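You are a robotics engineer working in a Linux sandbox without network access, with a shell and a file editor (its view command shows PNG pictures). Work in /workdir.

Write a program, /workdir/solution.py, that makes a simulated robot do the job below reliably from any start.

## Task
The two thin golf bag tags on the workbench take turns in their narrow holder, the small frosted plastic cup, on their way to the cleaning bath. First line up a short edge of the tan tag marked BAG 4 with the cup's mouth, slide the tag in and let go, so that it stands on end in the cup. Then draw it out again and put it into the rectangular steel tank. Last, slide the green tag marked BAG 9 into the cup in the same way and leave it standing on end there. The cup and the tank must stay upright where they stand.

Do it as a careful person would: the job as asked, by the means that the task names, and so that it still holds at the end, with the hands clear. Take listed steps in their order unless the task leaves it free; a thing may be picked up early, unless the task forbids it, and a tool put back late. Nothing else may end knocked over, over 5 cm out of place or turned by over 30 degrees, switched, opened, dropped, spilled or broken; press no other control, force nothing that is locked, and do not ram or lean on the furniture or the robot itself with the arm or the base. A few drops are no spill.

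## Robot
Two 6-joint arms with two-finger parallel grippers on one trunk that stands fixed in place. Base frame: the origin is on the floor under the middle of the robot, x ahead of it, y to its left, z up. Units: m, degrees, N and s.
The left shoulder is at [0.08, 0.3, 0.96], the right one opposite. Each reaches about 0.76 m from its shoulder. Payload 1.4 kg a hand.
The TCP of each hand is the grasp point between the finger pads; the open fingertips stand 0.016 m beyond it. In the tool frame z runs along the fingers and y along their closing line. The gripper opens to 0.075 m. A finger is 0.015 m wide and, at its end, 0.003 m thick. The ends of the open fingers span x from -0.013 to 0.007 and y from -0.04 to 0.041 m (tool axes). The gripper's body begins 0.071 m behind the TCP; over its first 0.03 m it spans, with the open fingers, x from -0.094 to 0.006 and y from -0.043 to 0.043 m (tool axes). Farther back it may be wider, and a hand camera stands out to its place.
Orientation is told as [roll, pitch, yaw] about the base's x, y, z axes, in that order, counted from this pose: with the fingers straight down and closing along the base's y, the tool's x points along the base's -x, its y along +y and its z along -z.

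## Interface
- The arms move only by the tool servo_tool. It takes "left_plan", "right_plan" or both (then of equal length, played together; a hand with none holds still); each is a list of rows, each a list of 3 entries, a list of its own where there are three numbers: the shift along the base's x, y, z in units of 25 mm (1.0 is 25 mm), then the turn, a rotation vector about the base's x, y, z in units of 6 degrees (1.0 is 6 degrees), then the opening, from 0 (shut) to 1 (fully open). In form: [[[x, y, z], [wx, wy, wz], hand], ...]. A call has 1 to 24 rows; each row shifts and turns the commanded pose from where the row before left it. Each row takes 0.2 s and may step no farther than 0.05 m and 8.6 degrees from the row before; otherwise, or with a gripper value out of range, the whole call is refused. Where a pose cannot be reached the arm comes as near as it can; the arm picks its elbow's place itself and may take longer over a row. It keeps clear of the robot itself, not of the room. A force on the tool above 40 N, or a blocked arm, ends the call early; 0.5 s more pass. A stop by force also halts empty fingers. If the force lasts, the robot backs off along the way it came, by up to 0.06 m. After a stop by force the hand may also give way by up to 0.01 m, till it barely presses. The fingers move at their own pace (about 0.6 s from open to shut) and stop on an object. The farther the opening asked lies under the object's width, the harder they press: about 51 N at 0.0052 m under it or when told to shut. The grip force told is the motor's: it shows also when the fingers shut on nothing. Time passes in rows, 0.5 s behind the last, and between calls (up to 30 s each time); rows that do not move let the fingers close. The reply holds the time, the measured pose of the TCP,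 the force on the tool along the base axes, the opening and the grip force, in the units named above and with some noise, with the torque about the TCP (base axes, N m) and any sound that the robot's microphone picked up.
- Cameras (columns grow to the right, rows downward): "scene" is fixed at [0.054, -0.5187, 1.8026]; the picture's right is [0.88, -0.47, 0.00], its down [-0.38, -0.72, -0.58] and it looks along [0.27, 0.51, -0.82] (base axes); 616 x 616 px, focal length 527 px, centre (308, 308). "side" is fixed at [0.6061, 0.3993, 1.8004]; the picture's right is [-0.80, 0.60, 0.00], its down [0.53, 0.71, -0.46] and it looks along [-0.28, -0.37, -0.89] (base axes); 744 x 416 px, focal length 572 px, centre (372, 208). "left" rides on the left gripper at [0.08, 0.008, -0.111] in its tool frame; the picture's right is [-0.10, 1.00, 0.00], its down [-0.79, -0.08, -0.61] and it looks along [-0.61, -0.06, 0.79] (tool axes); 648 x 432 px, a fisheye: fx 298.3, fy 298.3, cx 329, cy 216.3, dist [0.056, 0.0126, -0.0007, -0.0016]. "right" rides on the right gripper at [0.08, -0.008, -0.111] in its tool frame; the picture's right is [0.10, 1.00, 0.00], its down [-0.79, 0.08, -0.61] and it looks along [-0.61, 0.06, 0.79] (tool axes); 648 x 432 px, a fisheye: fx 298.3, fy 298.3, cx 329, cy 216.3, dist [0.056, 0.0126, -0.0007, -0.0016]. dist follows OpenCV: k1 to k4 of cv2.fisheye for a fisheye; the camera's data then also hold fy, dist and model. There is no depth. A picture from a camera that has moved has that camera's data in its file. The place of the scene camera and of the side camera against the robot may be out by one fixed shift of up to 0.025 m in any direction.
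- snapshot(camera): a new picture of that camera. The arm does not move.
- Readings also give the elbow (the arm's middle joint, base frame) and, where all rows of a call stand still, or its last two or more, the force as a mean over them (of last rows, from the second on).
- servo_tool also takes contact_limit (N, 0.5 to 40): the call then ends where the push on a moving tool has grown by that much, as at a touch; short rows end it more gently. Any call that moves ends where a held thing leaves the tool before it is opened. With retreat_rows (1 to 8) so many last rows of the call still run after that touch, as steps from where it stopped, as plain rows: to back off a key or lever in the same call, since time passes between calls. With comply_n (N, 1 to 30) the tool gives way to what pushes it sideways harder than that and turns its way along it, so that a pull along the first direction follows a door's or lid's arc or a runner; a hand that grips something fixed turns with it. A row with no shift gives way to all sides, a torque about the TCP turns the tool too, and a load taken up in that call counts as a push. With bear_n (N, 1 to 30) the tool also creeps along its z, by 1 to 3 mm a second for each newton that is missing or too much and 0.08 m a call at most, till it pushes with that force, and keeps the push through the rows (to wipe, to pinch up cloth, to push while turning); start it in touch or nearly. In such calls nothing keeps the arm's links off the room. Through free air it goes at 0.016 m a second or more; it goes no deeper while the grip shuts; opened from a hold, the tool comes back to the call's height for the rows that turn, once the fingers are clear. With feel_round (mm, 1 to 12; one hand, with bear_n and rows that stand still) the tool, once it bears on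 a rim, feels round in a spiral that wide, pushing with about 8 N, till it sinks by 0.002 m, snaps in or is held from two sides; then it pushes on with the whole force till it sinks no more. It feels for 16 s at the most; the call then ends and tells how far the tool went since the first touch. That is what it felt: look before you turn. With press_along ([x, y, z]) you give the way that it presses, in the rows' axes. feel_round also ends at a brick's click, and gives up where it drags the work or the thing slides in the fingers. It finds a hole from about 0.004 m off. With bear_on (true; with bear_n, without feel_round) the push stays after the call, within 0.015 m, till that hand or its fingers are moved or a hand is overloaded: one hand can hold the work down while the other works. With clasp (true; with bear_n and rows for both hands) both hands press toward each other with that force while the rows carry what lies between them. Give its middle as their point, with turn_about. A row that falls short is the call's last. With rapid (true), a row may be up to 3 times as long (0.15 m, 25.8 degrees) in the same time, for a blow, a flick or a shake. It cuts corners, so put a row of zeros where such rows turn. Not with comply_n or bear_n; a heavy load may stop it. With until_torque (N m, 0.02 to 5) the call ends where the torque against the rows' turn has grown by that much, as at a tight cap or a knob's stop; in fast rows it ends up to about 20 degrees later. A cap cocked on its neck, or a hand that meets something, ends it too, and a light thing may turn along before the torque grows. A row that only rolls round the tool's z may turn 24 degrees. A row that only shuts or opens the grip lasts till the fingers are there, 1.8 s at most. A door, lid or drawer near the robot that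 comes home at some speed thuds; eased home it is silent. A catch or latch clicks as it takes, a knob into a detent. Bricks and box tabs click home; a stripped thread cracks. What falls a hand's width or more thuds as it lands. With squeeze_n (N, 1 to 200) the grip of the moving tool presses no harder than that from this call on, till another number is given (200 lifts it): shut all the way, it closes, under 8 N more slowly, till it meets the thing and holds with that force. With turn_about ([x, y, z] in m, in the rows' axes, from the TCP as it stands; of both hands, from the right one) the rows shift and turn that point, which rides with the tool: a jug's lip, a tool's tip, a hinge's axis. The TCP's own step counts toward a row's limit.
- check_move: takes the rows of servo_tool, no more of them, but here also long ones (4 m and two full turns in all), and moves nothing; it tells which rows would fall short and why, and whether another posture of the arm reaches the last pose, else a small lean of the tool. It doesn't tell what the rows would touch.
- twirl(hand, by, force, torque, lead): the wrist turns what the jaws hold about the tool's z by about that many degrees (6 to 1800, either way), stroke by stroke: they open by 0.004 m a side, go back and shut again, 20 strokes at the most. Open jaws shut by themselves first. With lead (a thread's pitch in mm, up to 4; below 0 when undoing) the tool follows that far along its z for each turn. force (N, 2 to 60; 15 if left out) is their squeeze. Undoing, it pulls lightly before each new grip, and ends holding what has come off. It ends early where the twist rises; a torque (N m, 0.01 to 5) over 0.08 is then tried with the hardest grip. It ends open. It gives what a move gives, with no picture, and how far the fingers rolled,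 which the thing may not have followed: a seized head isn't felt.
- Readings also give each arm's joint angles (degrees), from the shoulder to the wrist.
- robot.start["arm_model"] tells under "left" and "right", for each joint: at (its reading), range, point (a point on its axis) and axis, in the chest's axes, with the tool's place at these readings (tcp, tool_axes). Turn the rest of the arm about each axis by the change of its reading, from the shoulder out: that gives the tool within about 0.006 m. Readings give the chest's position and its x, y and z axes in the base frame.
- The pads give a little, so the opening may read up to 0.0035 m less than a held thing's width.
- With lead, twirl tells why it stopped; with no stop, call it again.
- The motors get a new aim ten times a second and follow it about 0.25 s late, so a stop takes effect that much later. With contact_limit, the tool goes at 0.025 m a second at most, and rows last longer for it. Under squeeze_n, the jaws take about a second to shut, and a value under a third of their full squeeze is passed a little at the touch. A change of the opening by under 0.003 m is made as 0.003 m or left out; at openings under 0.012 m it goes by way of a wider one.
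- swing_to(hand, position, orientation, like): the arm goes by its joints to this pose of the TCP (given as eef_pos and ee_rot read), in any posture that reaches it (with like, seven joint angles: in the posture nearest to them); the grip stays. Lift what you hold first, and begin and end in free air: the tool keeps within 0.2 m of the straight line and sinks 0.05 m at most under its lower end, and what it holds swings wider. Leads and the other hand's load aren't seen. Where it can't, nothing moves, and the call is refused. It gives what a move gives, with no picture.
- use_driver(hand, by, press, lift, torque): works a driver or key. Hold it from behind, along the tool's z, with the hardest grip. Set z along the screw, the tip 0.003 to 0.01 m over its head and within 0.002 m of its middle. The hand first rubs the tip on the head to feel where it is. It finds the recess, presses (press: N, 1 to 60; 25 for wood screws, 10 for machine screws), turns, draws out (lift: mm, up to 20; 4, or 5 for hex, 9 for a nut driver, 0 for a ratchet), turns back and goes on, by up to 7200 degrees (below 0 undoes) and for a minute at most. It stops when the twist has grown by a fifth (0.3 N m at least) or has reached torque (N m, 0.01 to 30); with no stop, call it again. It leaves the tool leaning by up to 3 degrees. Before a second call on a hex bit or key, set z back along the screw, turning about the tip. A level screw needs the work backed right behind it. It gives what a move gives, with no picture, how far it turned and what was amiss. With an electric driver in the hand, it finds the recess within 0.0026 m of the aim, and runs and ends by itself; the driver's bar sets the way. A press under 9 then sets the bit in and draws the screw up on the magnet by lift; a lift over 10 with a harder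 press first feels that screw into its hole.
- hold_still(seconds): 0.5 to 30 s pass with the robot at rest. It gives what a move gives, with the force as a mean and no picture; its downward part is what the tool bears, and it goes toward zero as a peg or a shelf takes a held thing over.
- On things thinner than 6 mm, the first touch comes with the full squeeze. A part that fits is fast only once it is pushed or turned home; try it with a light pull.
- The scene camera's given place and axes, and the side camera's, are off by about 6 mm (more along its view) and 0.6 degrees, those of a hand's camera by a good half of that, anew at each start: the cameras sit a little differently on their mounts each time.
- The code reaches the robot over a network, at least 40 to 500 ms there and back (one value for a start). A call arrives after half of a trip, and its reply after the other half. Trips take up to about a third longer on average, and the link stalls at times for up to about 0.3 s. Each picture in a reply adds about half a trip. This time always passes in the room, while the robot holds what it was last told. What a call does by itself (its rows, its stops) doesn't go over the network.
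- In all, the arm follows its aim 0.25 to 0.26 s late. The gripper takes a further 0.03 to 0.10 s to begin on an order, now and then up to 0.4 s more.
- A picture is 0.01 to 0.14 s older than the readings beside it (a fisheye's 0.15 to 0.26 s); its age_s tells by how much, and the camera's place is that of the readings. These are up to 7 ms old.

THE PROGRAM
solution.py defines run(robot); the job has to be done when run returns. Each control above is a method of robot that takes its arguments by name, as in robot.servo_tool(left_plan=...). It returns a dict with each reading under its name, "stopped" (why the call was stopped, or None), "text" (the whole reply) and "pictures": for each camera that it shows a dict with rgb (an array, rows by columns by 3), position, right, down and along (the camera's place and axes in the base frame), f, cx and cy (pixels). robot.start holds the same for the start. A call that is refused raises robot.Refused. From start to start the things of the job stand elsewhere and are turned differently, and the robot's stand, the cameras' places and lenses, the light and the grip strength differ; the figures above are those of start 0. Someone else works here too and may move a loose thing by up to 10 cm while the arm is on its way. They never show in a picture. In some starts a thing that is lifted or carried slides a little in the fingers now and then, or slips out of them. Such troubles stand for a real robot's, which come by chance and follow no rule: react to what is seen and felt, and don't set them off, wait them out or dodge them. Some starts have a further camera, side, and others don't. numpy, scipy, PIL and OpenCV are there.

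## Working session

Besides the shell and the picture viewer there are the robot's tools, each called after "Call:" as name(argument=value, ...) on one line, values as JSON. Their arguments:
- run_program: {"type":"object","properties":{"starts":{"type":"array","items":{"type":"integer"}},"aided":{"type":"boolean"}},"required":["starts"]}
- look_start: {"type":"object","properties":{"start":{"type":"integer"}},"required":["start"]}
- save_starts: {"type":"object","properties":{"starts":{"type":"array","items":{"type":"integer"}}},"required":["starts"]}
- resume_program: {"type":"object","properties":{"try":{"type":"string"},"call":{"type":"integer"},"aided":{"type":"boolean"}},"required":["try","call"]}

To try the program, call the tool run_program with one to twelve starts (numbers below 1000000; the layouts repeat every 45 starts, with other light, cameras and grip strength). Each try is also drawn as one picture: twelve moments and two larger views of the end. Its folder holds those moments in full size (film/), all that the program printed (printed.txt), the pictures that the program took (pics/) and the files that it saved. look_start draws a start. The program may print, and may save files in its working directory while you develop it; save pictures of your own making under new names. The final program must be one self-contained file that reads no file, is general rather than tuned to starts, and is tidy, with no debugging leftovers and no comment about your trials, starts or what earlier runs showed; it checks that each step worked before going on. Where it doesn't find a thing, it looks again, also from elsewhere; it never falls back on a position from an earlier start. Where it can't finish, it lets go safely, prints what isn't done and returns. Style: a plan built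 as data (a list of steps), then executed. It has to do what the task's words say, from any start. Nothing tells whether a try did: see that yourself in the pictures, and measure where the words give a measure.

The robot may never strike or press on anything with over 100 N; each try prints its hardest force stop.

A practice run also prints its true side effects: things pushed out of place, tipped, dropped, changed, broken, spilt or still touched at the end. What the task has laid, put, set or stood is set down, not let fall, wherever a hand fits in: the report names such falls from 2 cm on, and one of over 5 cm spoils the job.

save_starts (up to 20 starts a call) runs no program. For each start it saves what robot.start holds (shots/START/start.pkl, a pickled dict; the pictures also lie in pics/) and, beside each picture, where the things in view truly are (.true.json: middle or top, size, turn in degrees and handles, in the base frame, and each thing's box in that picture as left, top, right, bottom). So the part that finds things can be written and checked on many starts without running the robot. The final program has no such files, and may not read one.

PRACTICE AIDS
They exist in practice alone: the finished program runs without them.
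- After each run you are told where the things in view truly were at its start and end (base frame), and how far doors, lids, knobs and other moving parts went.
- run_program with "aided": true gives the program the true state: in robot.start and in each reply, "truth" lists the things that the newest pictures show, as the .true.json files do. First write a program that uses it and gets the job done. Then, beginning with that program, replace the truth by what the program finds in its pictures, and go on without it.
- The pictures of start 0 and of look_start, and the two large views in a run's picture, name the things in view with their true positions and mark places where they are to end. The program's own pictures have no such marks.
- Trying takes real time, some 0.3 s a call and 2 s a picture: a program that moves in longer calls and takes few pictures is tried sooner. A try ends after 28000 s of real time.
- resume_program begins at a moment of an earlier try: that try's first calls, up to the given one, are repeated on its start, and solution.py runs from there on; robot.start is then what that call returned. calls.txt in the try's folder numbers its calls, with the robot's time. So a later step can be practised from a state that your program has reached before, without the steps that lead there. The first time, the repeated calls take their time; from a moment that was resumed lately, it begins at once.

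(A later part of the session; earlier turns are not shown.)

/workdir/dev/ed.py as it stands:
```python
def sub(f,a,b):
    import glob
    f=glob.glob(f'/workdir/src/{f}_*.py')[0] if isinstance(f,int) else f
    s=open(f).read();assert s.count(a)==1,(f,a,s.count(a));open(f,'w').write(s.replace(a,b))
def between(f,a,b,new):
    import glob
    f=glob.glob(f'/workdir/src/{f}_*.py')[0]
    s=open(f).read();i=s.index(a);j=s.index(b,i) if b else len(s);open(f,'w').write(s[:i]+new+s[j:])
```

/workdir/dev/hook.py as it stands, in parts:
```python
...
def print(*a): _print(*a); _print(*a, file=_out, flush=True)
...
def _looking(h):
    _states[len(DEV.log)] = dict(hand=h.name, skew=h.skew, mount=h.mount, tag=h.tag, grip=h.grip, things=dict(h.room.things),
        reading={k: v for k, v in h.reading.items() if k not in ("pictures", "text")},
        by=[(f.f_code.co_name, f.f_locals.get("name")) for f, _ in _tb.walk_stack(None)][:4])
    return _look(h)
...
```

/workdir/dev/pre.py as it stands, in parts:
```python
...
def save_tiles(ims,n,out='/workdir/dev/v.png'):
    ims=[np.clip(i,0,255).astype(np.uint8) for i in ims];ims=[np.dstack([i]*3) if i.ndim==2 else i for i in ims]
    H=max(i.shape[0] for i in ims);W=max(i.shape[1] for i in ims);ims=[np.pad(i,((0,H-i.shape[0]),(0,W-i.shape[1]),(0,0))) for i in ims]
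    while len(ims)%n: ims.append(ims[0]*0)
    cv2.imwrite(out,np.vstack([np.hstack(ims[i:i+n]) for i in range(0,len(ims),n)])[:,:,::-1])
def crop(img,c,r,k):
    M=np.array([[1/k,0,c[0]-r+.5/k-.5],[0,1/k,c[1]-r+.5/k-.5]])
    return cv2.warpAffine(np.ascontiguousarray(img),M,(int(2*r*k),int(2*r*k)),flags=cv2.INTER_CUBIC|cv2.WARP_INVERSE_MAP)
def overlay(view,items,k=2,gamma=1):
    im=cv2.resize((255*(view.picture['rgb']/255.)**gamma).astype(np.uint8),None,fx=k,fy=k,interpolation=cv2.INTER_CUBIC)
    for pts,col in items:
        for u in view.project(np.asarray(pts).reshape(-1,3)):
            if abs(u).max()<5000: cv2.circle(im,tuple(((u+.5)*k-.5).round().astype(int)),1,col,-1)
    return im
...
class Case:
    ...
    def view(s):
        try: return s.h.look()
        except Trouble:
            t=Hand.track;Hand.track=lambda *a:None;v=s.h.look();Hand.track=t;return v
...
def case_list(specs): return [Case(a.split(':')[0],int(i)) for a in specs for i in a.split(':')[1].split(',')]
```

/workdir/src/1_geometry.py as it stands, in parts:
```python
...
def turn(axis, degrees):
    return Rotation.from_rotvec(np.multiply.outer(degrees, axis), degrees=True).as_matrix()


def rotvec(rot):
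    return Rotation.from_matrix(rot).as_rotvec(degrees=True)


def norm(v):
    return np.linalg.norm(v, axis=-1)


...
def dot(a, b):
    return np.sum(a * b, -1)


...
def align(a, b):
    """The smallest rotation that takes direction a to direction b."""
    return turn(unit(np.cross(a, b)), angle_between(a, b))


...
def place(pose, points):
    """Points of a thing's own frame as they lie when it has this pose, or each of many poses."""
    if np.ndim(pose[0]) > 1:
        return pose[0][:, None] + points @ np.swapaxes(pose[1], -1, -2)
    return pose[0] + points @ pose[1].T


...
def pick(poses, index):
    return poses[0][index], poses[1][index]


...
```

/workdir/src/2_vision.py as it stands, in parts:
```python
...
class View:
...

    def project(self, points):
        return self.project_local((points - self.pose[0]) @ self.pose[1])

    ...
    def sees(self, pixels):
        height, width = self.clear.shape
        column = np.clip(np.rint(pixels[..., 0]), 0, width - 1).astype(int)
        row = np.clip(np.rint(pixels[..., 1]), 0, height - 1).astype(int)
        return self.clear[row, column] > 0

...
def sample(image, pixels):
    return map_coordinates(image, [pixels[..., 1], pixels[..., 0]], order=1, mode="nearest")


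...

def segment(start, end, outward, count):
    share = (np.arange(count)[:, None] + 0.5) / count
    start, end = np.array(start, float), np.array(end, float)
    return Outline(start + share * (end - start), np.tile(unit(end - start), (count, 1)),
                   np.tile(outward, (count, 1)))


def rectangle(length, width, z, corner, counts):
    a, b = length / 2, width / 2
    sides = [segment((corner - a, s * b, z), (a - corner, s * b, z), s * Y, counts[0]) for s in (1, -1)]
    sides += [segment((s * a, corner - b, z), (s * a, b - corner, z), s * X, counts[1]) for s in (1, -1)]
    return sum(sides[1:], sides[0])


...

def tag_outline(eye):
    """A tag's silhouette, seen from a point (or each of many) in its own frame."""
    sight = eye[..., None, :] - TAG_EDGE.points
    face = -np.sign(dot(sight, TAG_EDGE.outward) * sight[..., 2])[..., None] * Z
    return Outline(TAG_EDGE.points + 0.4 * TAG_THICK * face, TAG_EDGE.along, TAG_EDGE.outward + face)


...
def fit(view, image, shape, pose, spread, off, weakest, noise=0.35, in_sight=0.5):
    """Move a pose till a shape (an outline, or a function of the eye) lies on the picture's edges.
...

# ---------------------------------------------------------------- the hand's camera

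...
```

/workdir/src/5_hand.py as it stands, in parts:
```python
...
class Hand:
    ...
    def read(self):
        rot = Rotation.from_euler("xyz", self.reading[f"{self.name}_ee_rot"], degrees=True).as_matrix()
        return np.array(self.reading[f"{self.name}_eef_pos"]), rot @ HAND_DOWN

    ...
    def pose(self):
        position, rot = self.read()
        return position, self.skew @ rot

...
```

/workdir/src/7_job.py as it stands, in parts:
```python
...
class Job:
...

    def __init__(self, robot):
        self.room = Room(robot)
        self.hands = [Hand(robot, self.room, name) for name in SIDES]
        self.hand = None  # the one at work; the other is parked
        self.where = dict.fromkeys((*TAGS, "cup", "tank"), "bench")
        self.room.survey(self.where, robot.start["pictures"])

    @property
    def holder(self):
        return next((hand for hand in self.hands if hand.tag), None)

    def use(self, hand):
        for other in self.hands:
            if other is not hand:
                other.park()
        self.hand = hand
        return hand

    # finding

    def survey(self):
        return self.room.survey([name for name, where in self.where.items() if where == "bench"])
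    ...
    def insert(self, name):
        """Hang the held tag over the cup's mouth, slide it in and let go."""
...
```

View /workdir/dev/v.png

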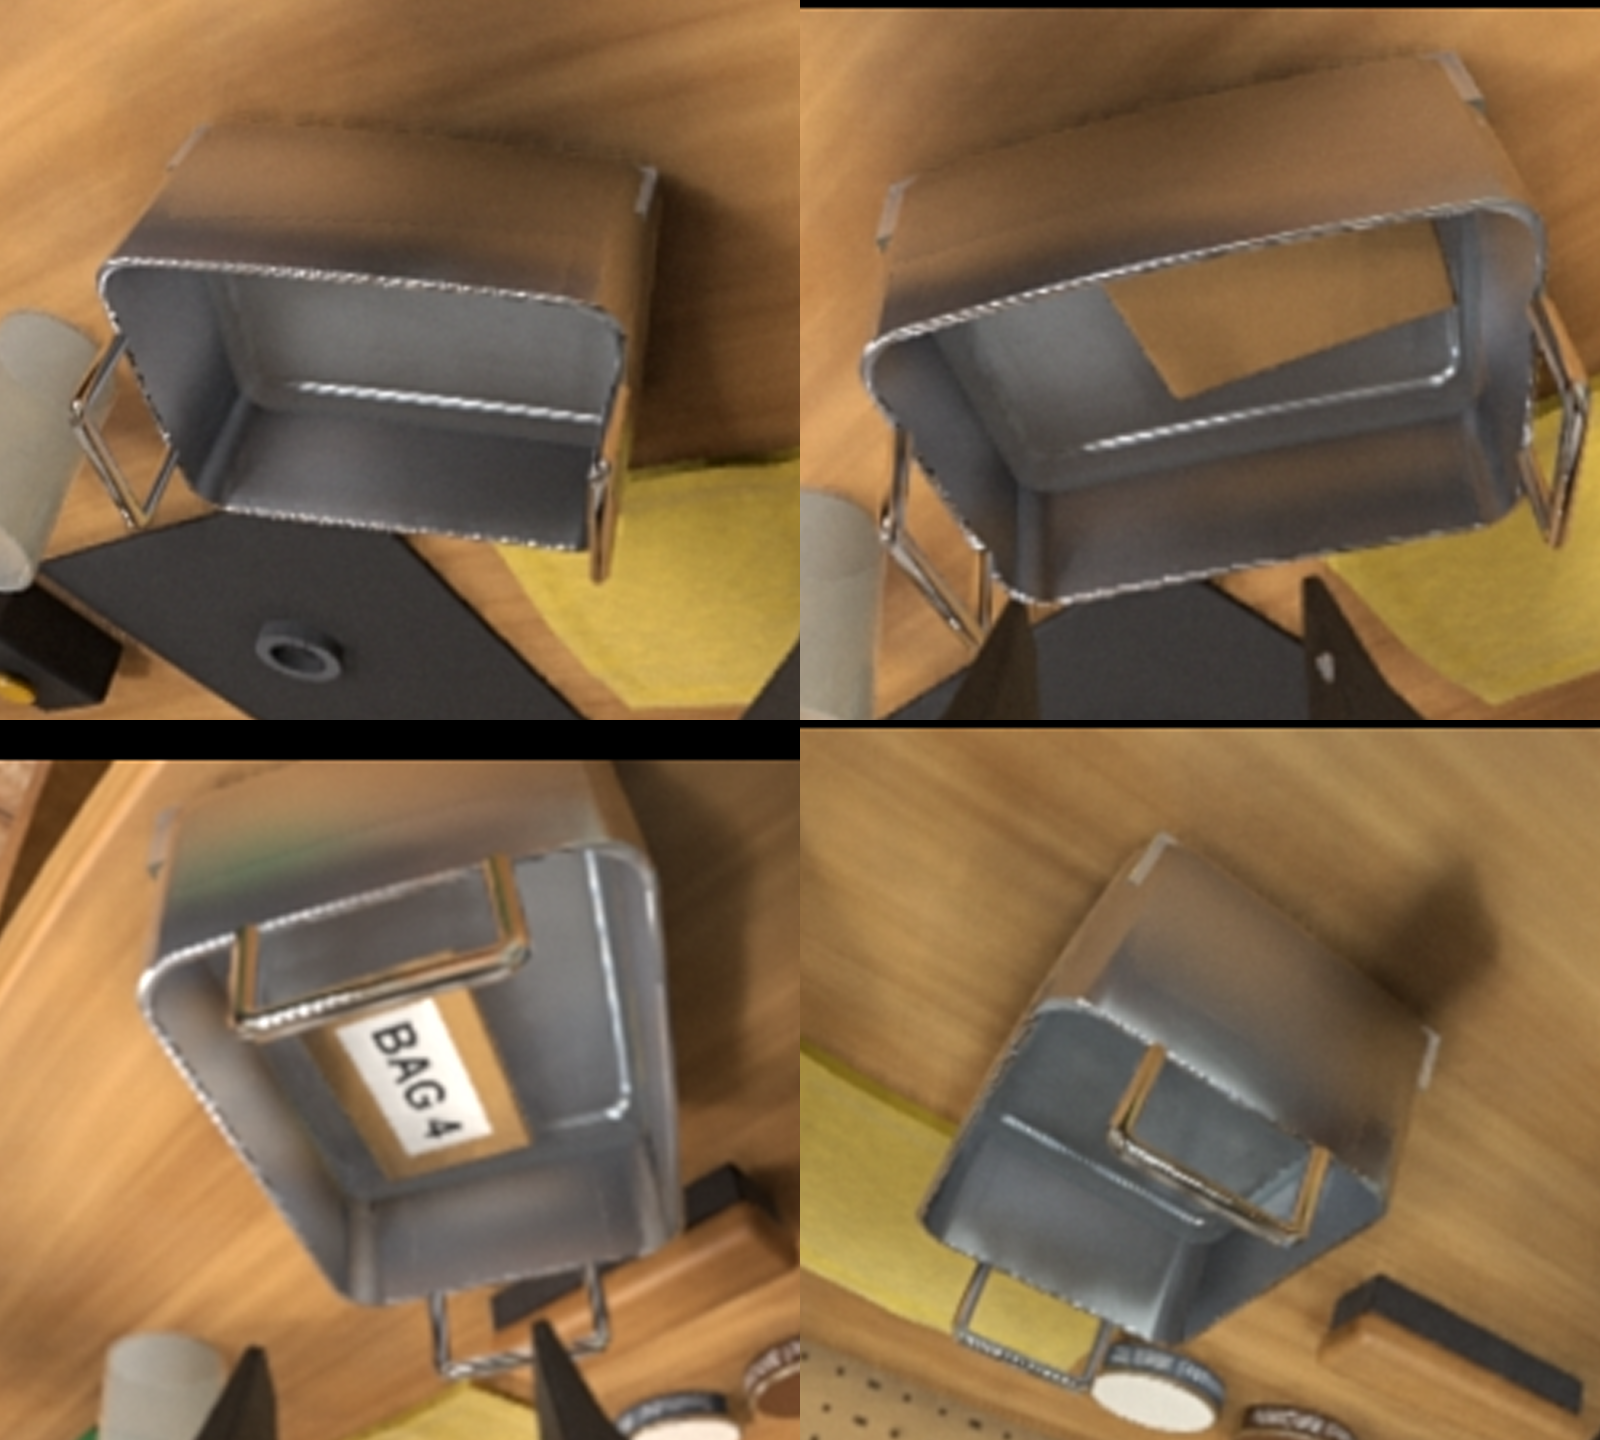

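```bash
cd /workdir; cat > /tmp/e1.py <<'EOF'
import sys; sys.path.insert(0,'/workdir/dev')
from ed import *
sub(2,'''    def project(self, points):''','''    @property
    def contrast(self):
        """High on thin shiny wires, whatever they mirror."""
        slopes = [slope for image in (self.red, self.blue) for slope in np.gradient(100 * np.log(image + 20))]
        return gaussian_filter(np.linalg.norm(slopes, axis=0) ** 0.7, 1.6)

    def project(self, points):''')
sub(2,'def segment(start, end, outward, count):','def segment(start, end, outward, count, ridge=False):')
sub(2,'np.tile(outward, (count, 1)))','np.tile(outward, (count, 1)), ridge)')
sub(2,'def rectangle(length, width, z, corner, counts):','def rectangle(length, width, z, corner, counts, ridge=False):')
sub(2,'s * Y, counts[0])','s * Y, counts[0], ridge)')
sub(2,'s * X, counts[1])','s * X, counts[1], ridge)')
sub(2,'''def tag_outline(eye):''','''def tank_wires(length=0.148, width=0.108, z=0.069, x=0.074, y=0.025, top=0.098):
    """The tank's rim and its two handles."""
    wires = rectangle(length, width, z, 0.012, (20, 14), ridge=True)
    for end in (x, -x):
        wires += segment((end, -y, top), (end, y, top), Z, 8, ridge=True)
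        for side in (y, -y):
            wires += segment((end, side, z + 0.004), (end, side, top - 0.002), Y, 5, ridge=True)
    return wires


def tag_outline(eye):''')
h='/workdir/dev/hook.py'
sub(h,"for f, _ in _tb.walk_stack(None)][:4]","for f, _ in _tb.walk_stack(__import__('sys')._getframe(1))][:4]")
EOF
python3 /tmp/e1.py; cat > dev/t31.py <<'EOF'
exec(open('dev/pre.py').read())
ims=[];W=tank_wires();D=[]
for c in case_list(['010_start2:114,116,136','010_start3:87,108','010_start6:102,106,110,114,128,141,154']):
    v=c.view();e=c.things['tank'];t=time.time();C=v.contrast
    best=max((fit(v,C,W,(e[0],turn(Z,dy)@e[1]),[.01]*3+[3,3,4],.035,.6,.6) for dy in (0,)),key=lambda r:r[1]);p,sh=best
    print(c.name,'%.2f'%sh,1000*(p[0]-e[0]),rotvec(p[1]@e[1].T),'skew',rotvec(align(p[1][:,2],Z)@c.skew),'%.1f'%(time.time()-t));D.append((v,C,p))
    ctr=v.project(place(p,.06*Z));im=overlay(v,[(place(p,W.points),(255,0,0))],k=2)
    ims.append(crop(im,2*ctr,225,1)[40:-40])
save_tiles(ims,4);pickle.dump(D,open('/tmp/D.pkl','wb'))
EOF
python3 dev/t31.py
```

```text
010_start2:114 0.84 [-3.356  9.518 -9.187] [ 0.214 -0.134 -1.08 ] skew [-0.223  2.172  0.004] 1.4
010_start2:116 0.81 [12.421 -9.77   0.932] [ 1.2   -1.266  6.587] skew [-0.81   6.294 -0.045] 3.4
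010_start2:136 0.66 [ 15.698 -15.97  -10.193] [ 1.526  0.106 -0.268] skew [-1.065  4.996 -0.051] 4.0
010_start3:87 0.85 [ -4.641 -20.616   3.417] [-2.031  0.203 -0.177] skew [-0.259 -2.929 -0.033] 1.2
010_start3:108 0.88 [ 4.093  6.426 -3.634] [ 2.177 -1.101  0.227] skew [-2.89  -1.961  0.04 ] 3.6
010_start6:102 0.60 [25.882 20.834 11.386] [ 1.748 -0.502  4.52 ] skew [-0.091  0.079  0.088] 1.2
010_start6:106 0.58 [10.489 27.35  19.058] [ 1.288 -1.265  6.387] skew [0.32  0.837 0.075] 0.7
010_start6:110 0.39 [12.977 -7.069 47.964] [0.265 0.044 0.774] skew [-3.709 -5.95   0.198] 2.3
010_start6:114 0.26 [ 27.534 -14.295  26.442] [-1.638  3.566  5.946] skew [-1.632 -9.38  -0.013] 0.7
010_start6:128 0.19 [ 8.455 -1.534 27.973] [ 1.707 -4.197 -2.169] skew [-5.059 -1.675  0.396] 0.9
010_start6:141 0.28 [ 27.724 -14.145  26.637] [-2.609  3.335  5.556] skew [-0.685 -9.109 -0.053] 1.0
010_start6:154 0.32 [32.084 -9.887 24.879] [-7.838  2.366 -2.937] skew [ 4.32  -8.468 -0.292] 0.8
```

View /workdir/dev/v.png

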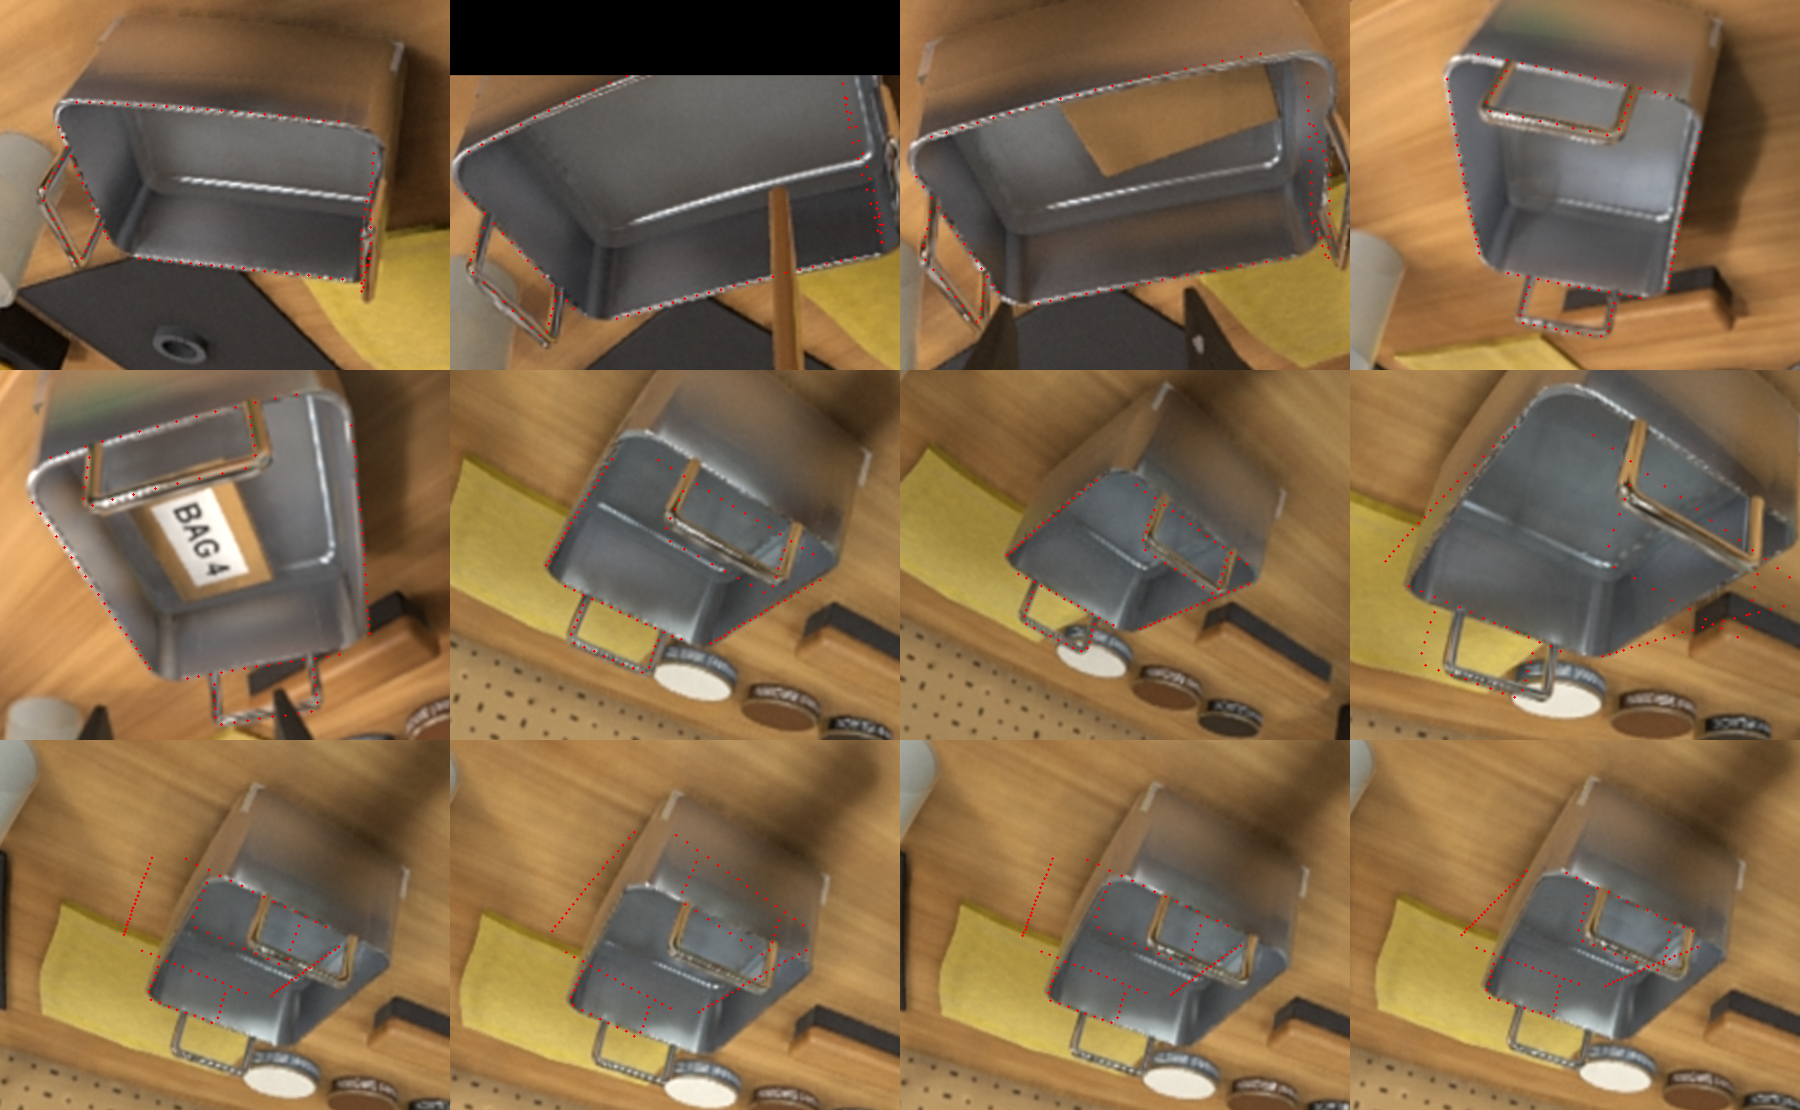

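```bash
cd /workdir; cat > /tmp/e1.py <<'EOF'
import sys; sys.path.insert(0,'/workdir/dev')
from ed import *
sub(2,'''# ---------------------------------------------------------------- the hand's camera''','''def close_in(view, image, points, pose, spread):
    """Draw poses ever more narrowly round those that put some points on bright lines of an image."""
    generator, middle = np.random.default_rng(0), place(pose, points.mean(0))
    mean, covariance = np.zeros(6), np.eye(6)
    for blur in np.geomspace(6, 1, 10):
        lines = gaussian_filter(image, blur) - gaussian_filter(image, 2.5 * blur)
        states = generator.multivariate_normal(mean, covariance, 3000)
        spins = Rotation.from_rotvec((states * spread)[:, 3:], degrees=True).as_matrix()
        poses = middle + (states * spread)[:, :3] + spins @ (pose[0] - middle), spins @ pose[1]
        pixels = view.project(place(poses, points))
        scores = np.sum(np.tanh(sample(lines, pixels) / lines.std()) * view.sees(pixels), 1) - dot(states, states) / 2
        best = states[np.argsort(-scores)[:100]]
        mean, covariance = best.mean(0), 1.5 * np.cov(best.T)
    return pick(poses, scores.argmax())


# ---------------------------------------------------------------- the hand's camera''')
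EOF
python3 /tmp/e1.py; cat > dev/t31.py <<'EOF'
exec(open('dev/pre.py').read())
ims=[];W=tank_wires();D=[]
for c in case_list(['010_start2:114,116,136','010_start3:87,108','010_start6:102,106,110,114,128,141,154']):
    if c.name.startswith('010_start6'): c.h.skew=np.eye(3)
    v=c.view();e=c.things['tank'];t=time.time();C=v.contrast
    q=close_in(v,C,W.points,e,[.015]*3+[2.5,2.5,4])
    p,sh=fit(v,C,W,q,[.01]*3+[3,3,4],.002,.6,.6)
    print(c.name,'%.2f'%sh,1000*(p[0]-e[0]),rotvec(p[1]@e[1].T),'skew',rotvec(align(p[1][:,2],Z)@c.h.skew),'%.1f'%(time.time()-t));D.append((v,C,p))
    ctr=v.project(place(p,.06*Z));im=overlay(v,[(place(p,W.points),(255,0,0))],k=2)
    ims.append(crop(im,2*ctr,225,1)[40:-40])
save_tiles(ims,4);pickle.dump(D,open('/tmp/D.pkl','wb'))
EOF
python3 dev/t31.py
```

```text
010_start2:114 0.83 [-3.375  9.522 -9.178] [ 0.175 -0.106 -1.131] skew [-0.183  2.144  0.005] 1.1
010_start2:116 0.93 [ 5.307  3.381 12.302] [1.301 4.823 2.709] skew [-0.727  0.247 -0.017] 1.0
010_start2:136 0.89 [ 8.576 -7.305 -1.602] [ 1.737  3.497 -2.877] skew [-1.363  1.647 -0.051] 1.0
010_start3:87 0.83 [ -4.626 -20.677   3.379] [-2.058  0.213 -0.176] skew [-0.232 -2.94  -0.034] 1.0
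010_start3:108 0.88 [ 4.139  6.473 -3.606] [ 2.218 -1.156  0.219] skew [-2.931 -1.906  0.041] 1.0
010_start6:102 0.76 [14.879 12.94  13.575] [ 0.639 -1.712  4.49 ] skew [-0.706  1.686  0.   ] 1.1
010_start6:106 0.58 [10.093 23.235 14.756] [ 0.381 -2.321  5.386] skew [-0.49   2.299  0.   ] 1.1
010_start6:110 0.84 [18.318  4.569 17.901] [-1.538 -3.674  4.687] skew [1.386 3.733 0.   ] 1.1
010_start6:114 0.73 [21.277 24.276 12.616] [ 1.8   -2.429  4.76 ] skew [-1.899  2.352  0.   ] 1.0
010_start6:128 0.75 [20.082 24.363 13.491] [ 1.497 -2.617  5.203] skew [-1.613  2.546  0.   ] 1.1
010_start6:141 0.78 [20.794 24.96  13.214] [ 1.791 -2.586  4.71 ] skew [-1.896  2.509  0.   ] 1.0
010_start6:154 0.72 [21.163 25.196 12.711] [ 1.778 -2.619  4.86 ] skew [-1.887  2.54   0.   ] 1.0
```

```bash
cd /workdir; cat > dev/t32.py <<'EOF'
exec(open('dev/pre.py').read())
from scipy.optimize import minimize
D=pickle.load(open('/tmp/D.pkl','rb'));D=[D[i] for i in (0,1,2,3,4,5,7,8,10)]
x=np.array([.148,.108,.069,.074,.025,.098])
for it in range(4):
    W=tank_wires(*x);R=[fit(v,C,W,p,[.01]*3+[3,3,4],.001,.6,.6) for v,C,p in D];D=[(v,C,r[0]) for (v,C,p),r in zip(D,R)]
    print(1000*x,np.array([r[1] for r in R]))
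    L=[gaussian_filter(C,.5)-gaussian_filter(C,3) for v,C,p in D]
    def cost(y):
        W=tank_wires(*(x+y*[1,1,0,1,1,1]/1000));return -sum(np.sum(np.tanh(sample(l,v.project(place(p,W.points)))/l.std()/3)*v.sees(v.project(place(p,W.points)))) for l,(v,C,p) in zip(L,D))
    x=x+minimize(cost,np.zeros(6),method='Powell',bounds=[(-2,2)]*6).x*[1,1,0,1,1,1]/1000
W=tank_wires(*x);ims=[]
for v,C,p in D[:8]:
    ctr=v.project(place(p,.06*Z));im=overlay(v,[(place(p,W.points),(255,0,0))],k=2);ims.append(crop(im,2*ctr,225,1)[40:-40])
save_tiles(ims,4)
EOF
python3 dev/t32.py
```

```text
[148. 108.  69.  74.  25.  98.] [0.827 0.932 0.901 0.837 0.88  0.76  0.837 0.731 0.75 ]
[147.323 107.962  69.     74.463  24.615  98.421] [0.827 0.932 0.881 0.875 0.87  0.865 0.837 0.721 0.769]
[147.079 108.001  69.     74.706  24.632  98.443] [0.827 0.92  0.863 0.875 0.87  0.865 0.827 0.712 0.769]
[147.068 108.071  69.     74.854  24.666  98.568] [0.837 0.909 0.853 0.885 0.87  0.875 0.827 0.712 0.769]
```

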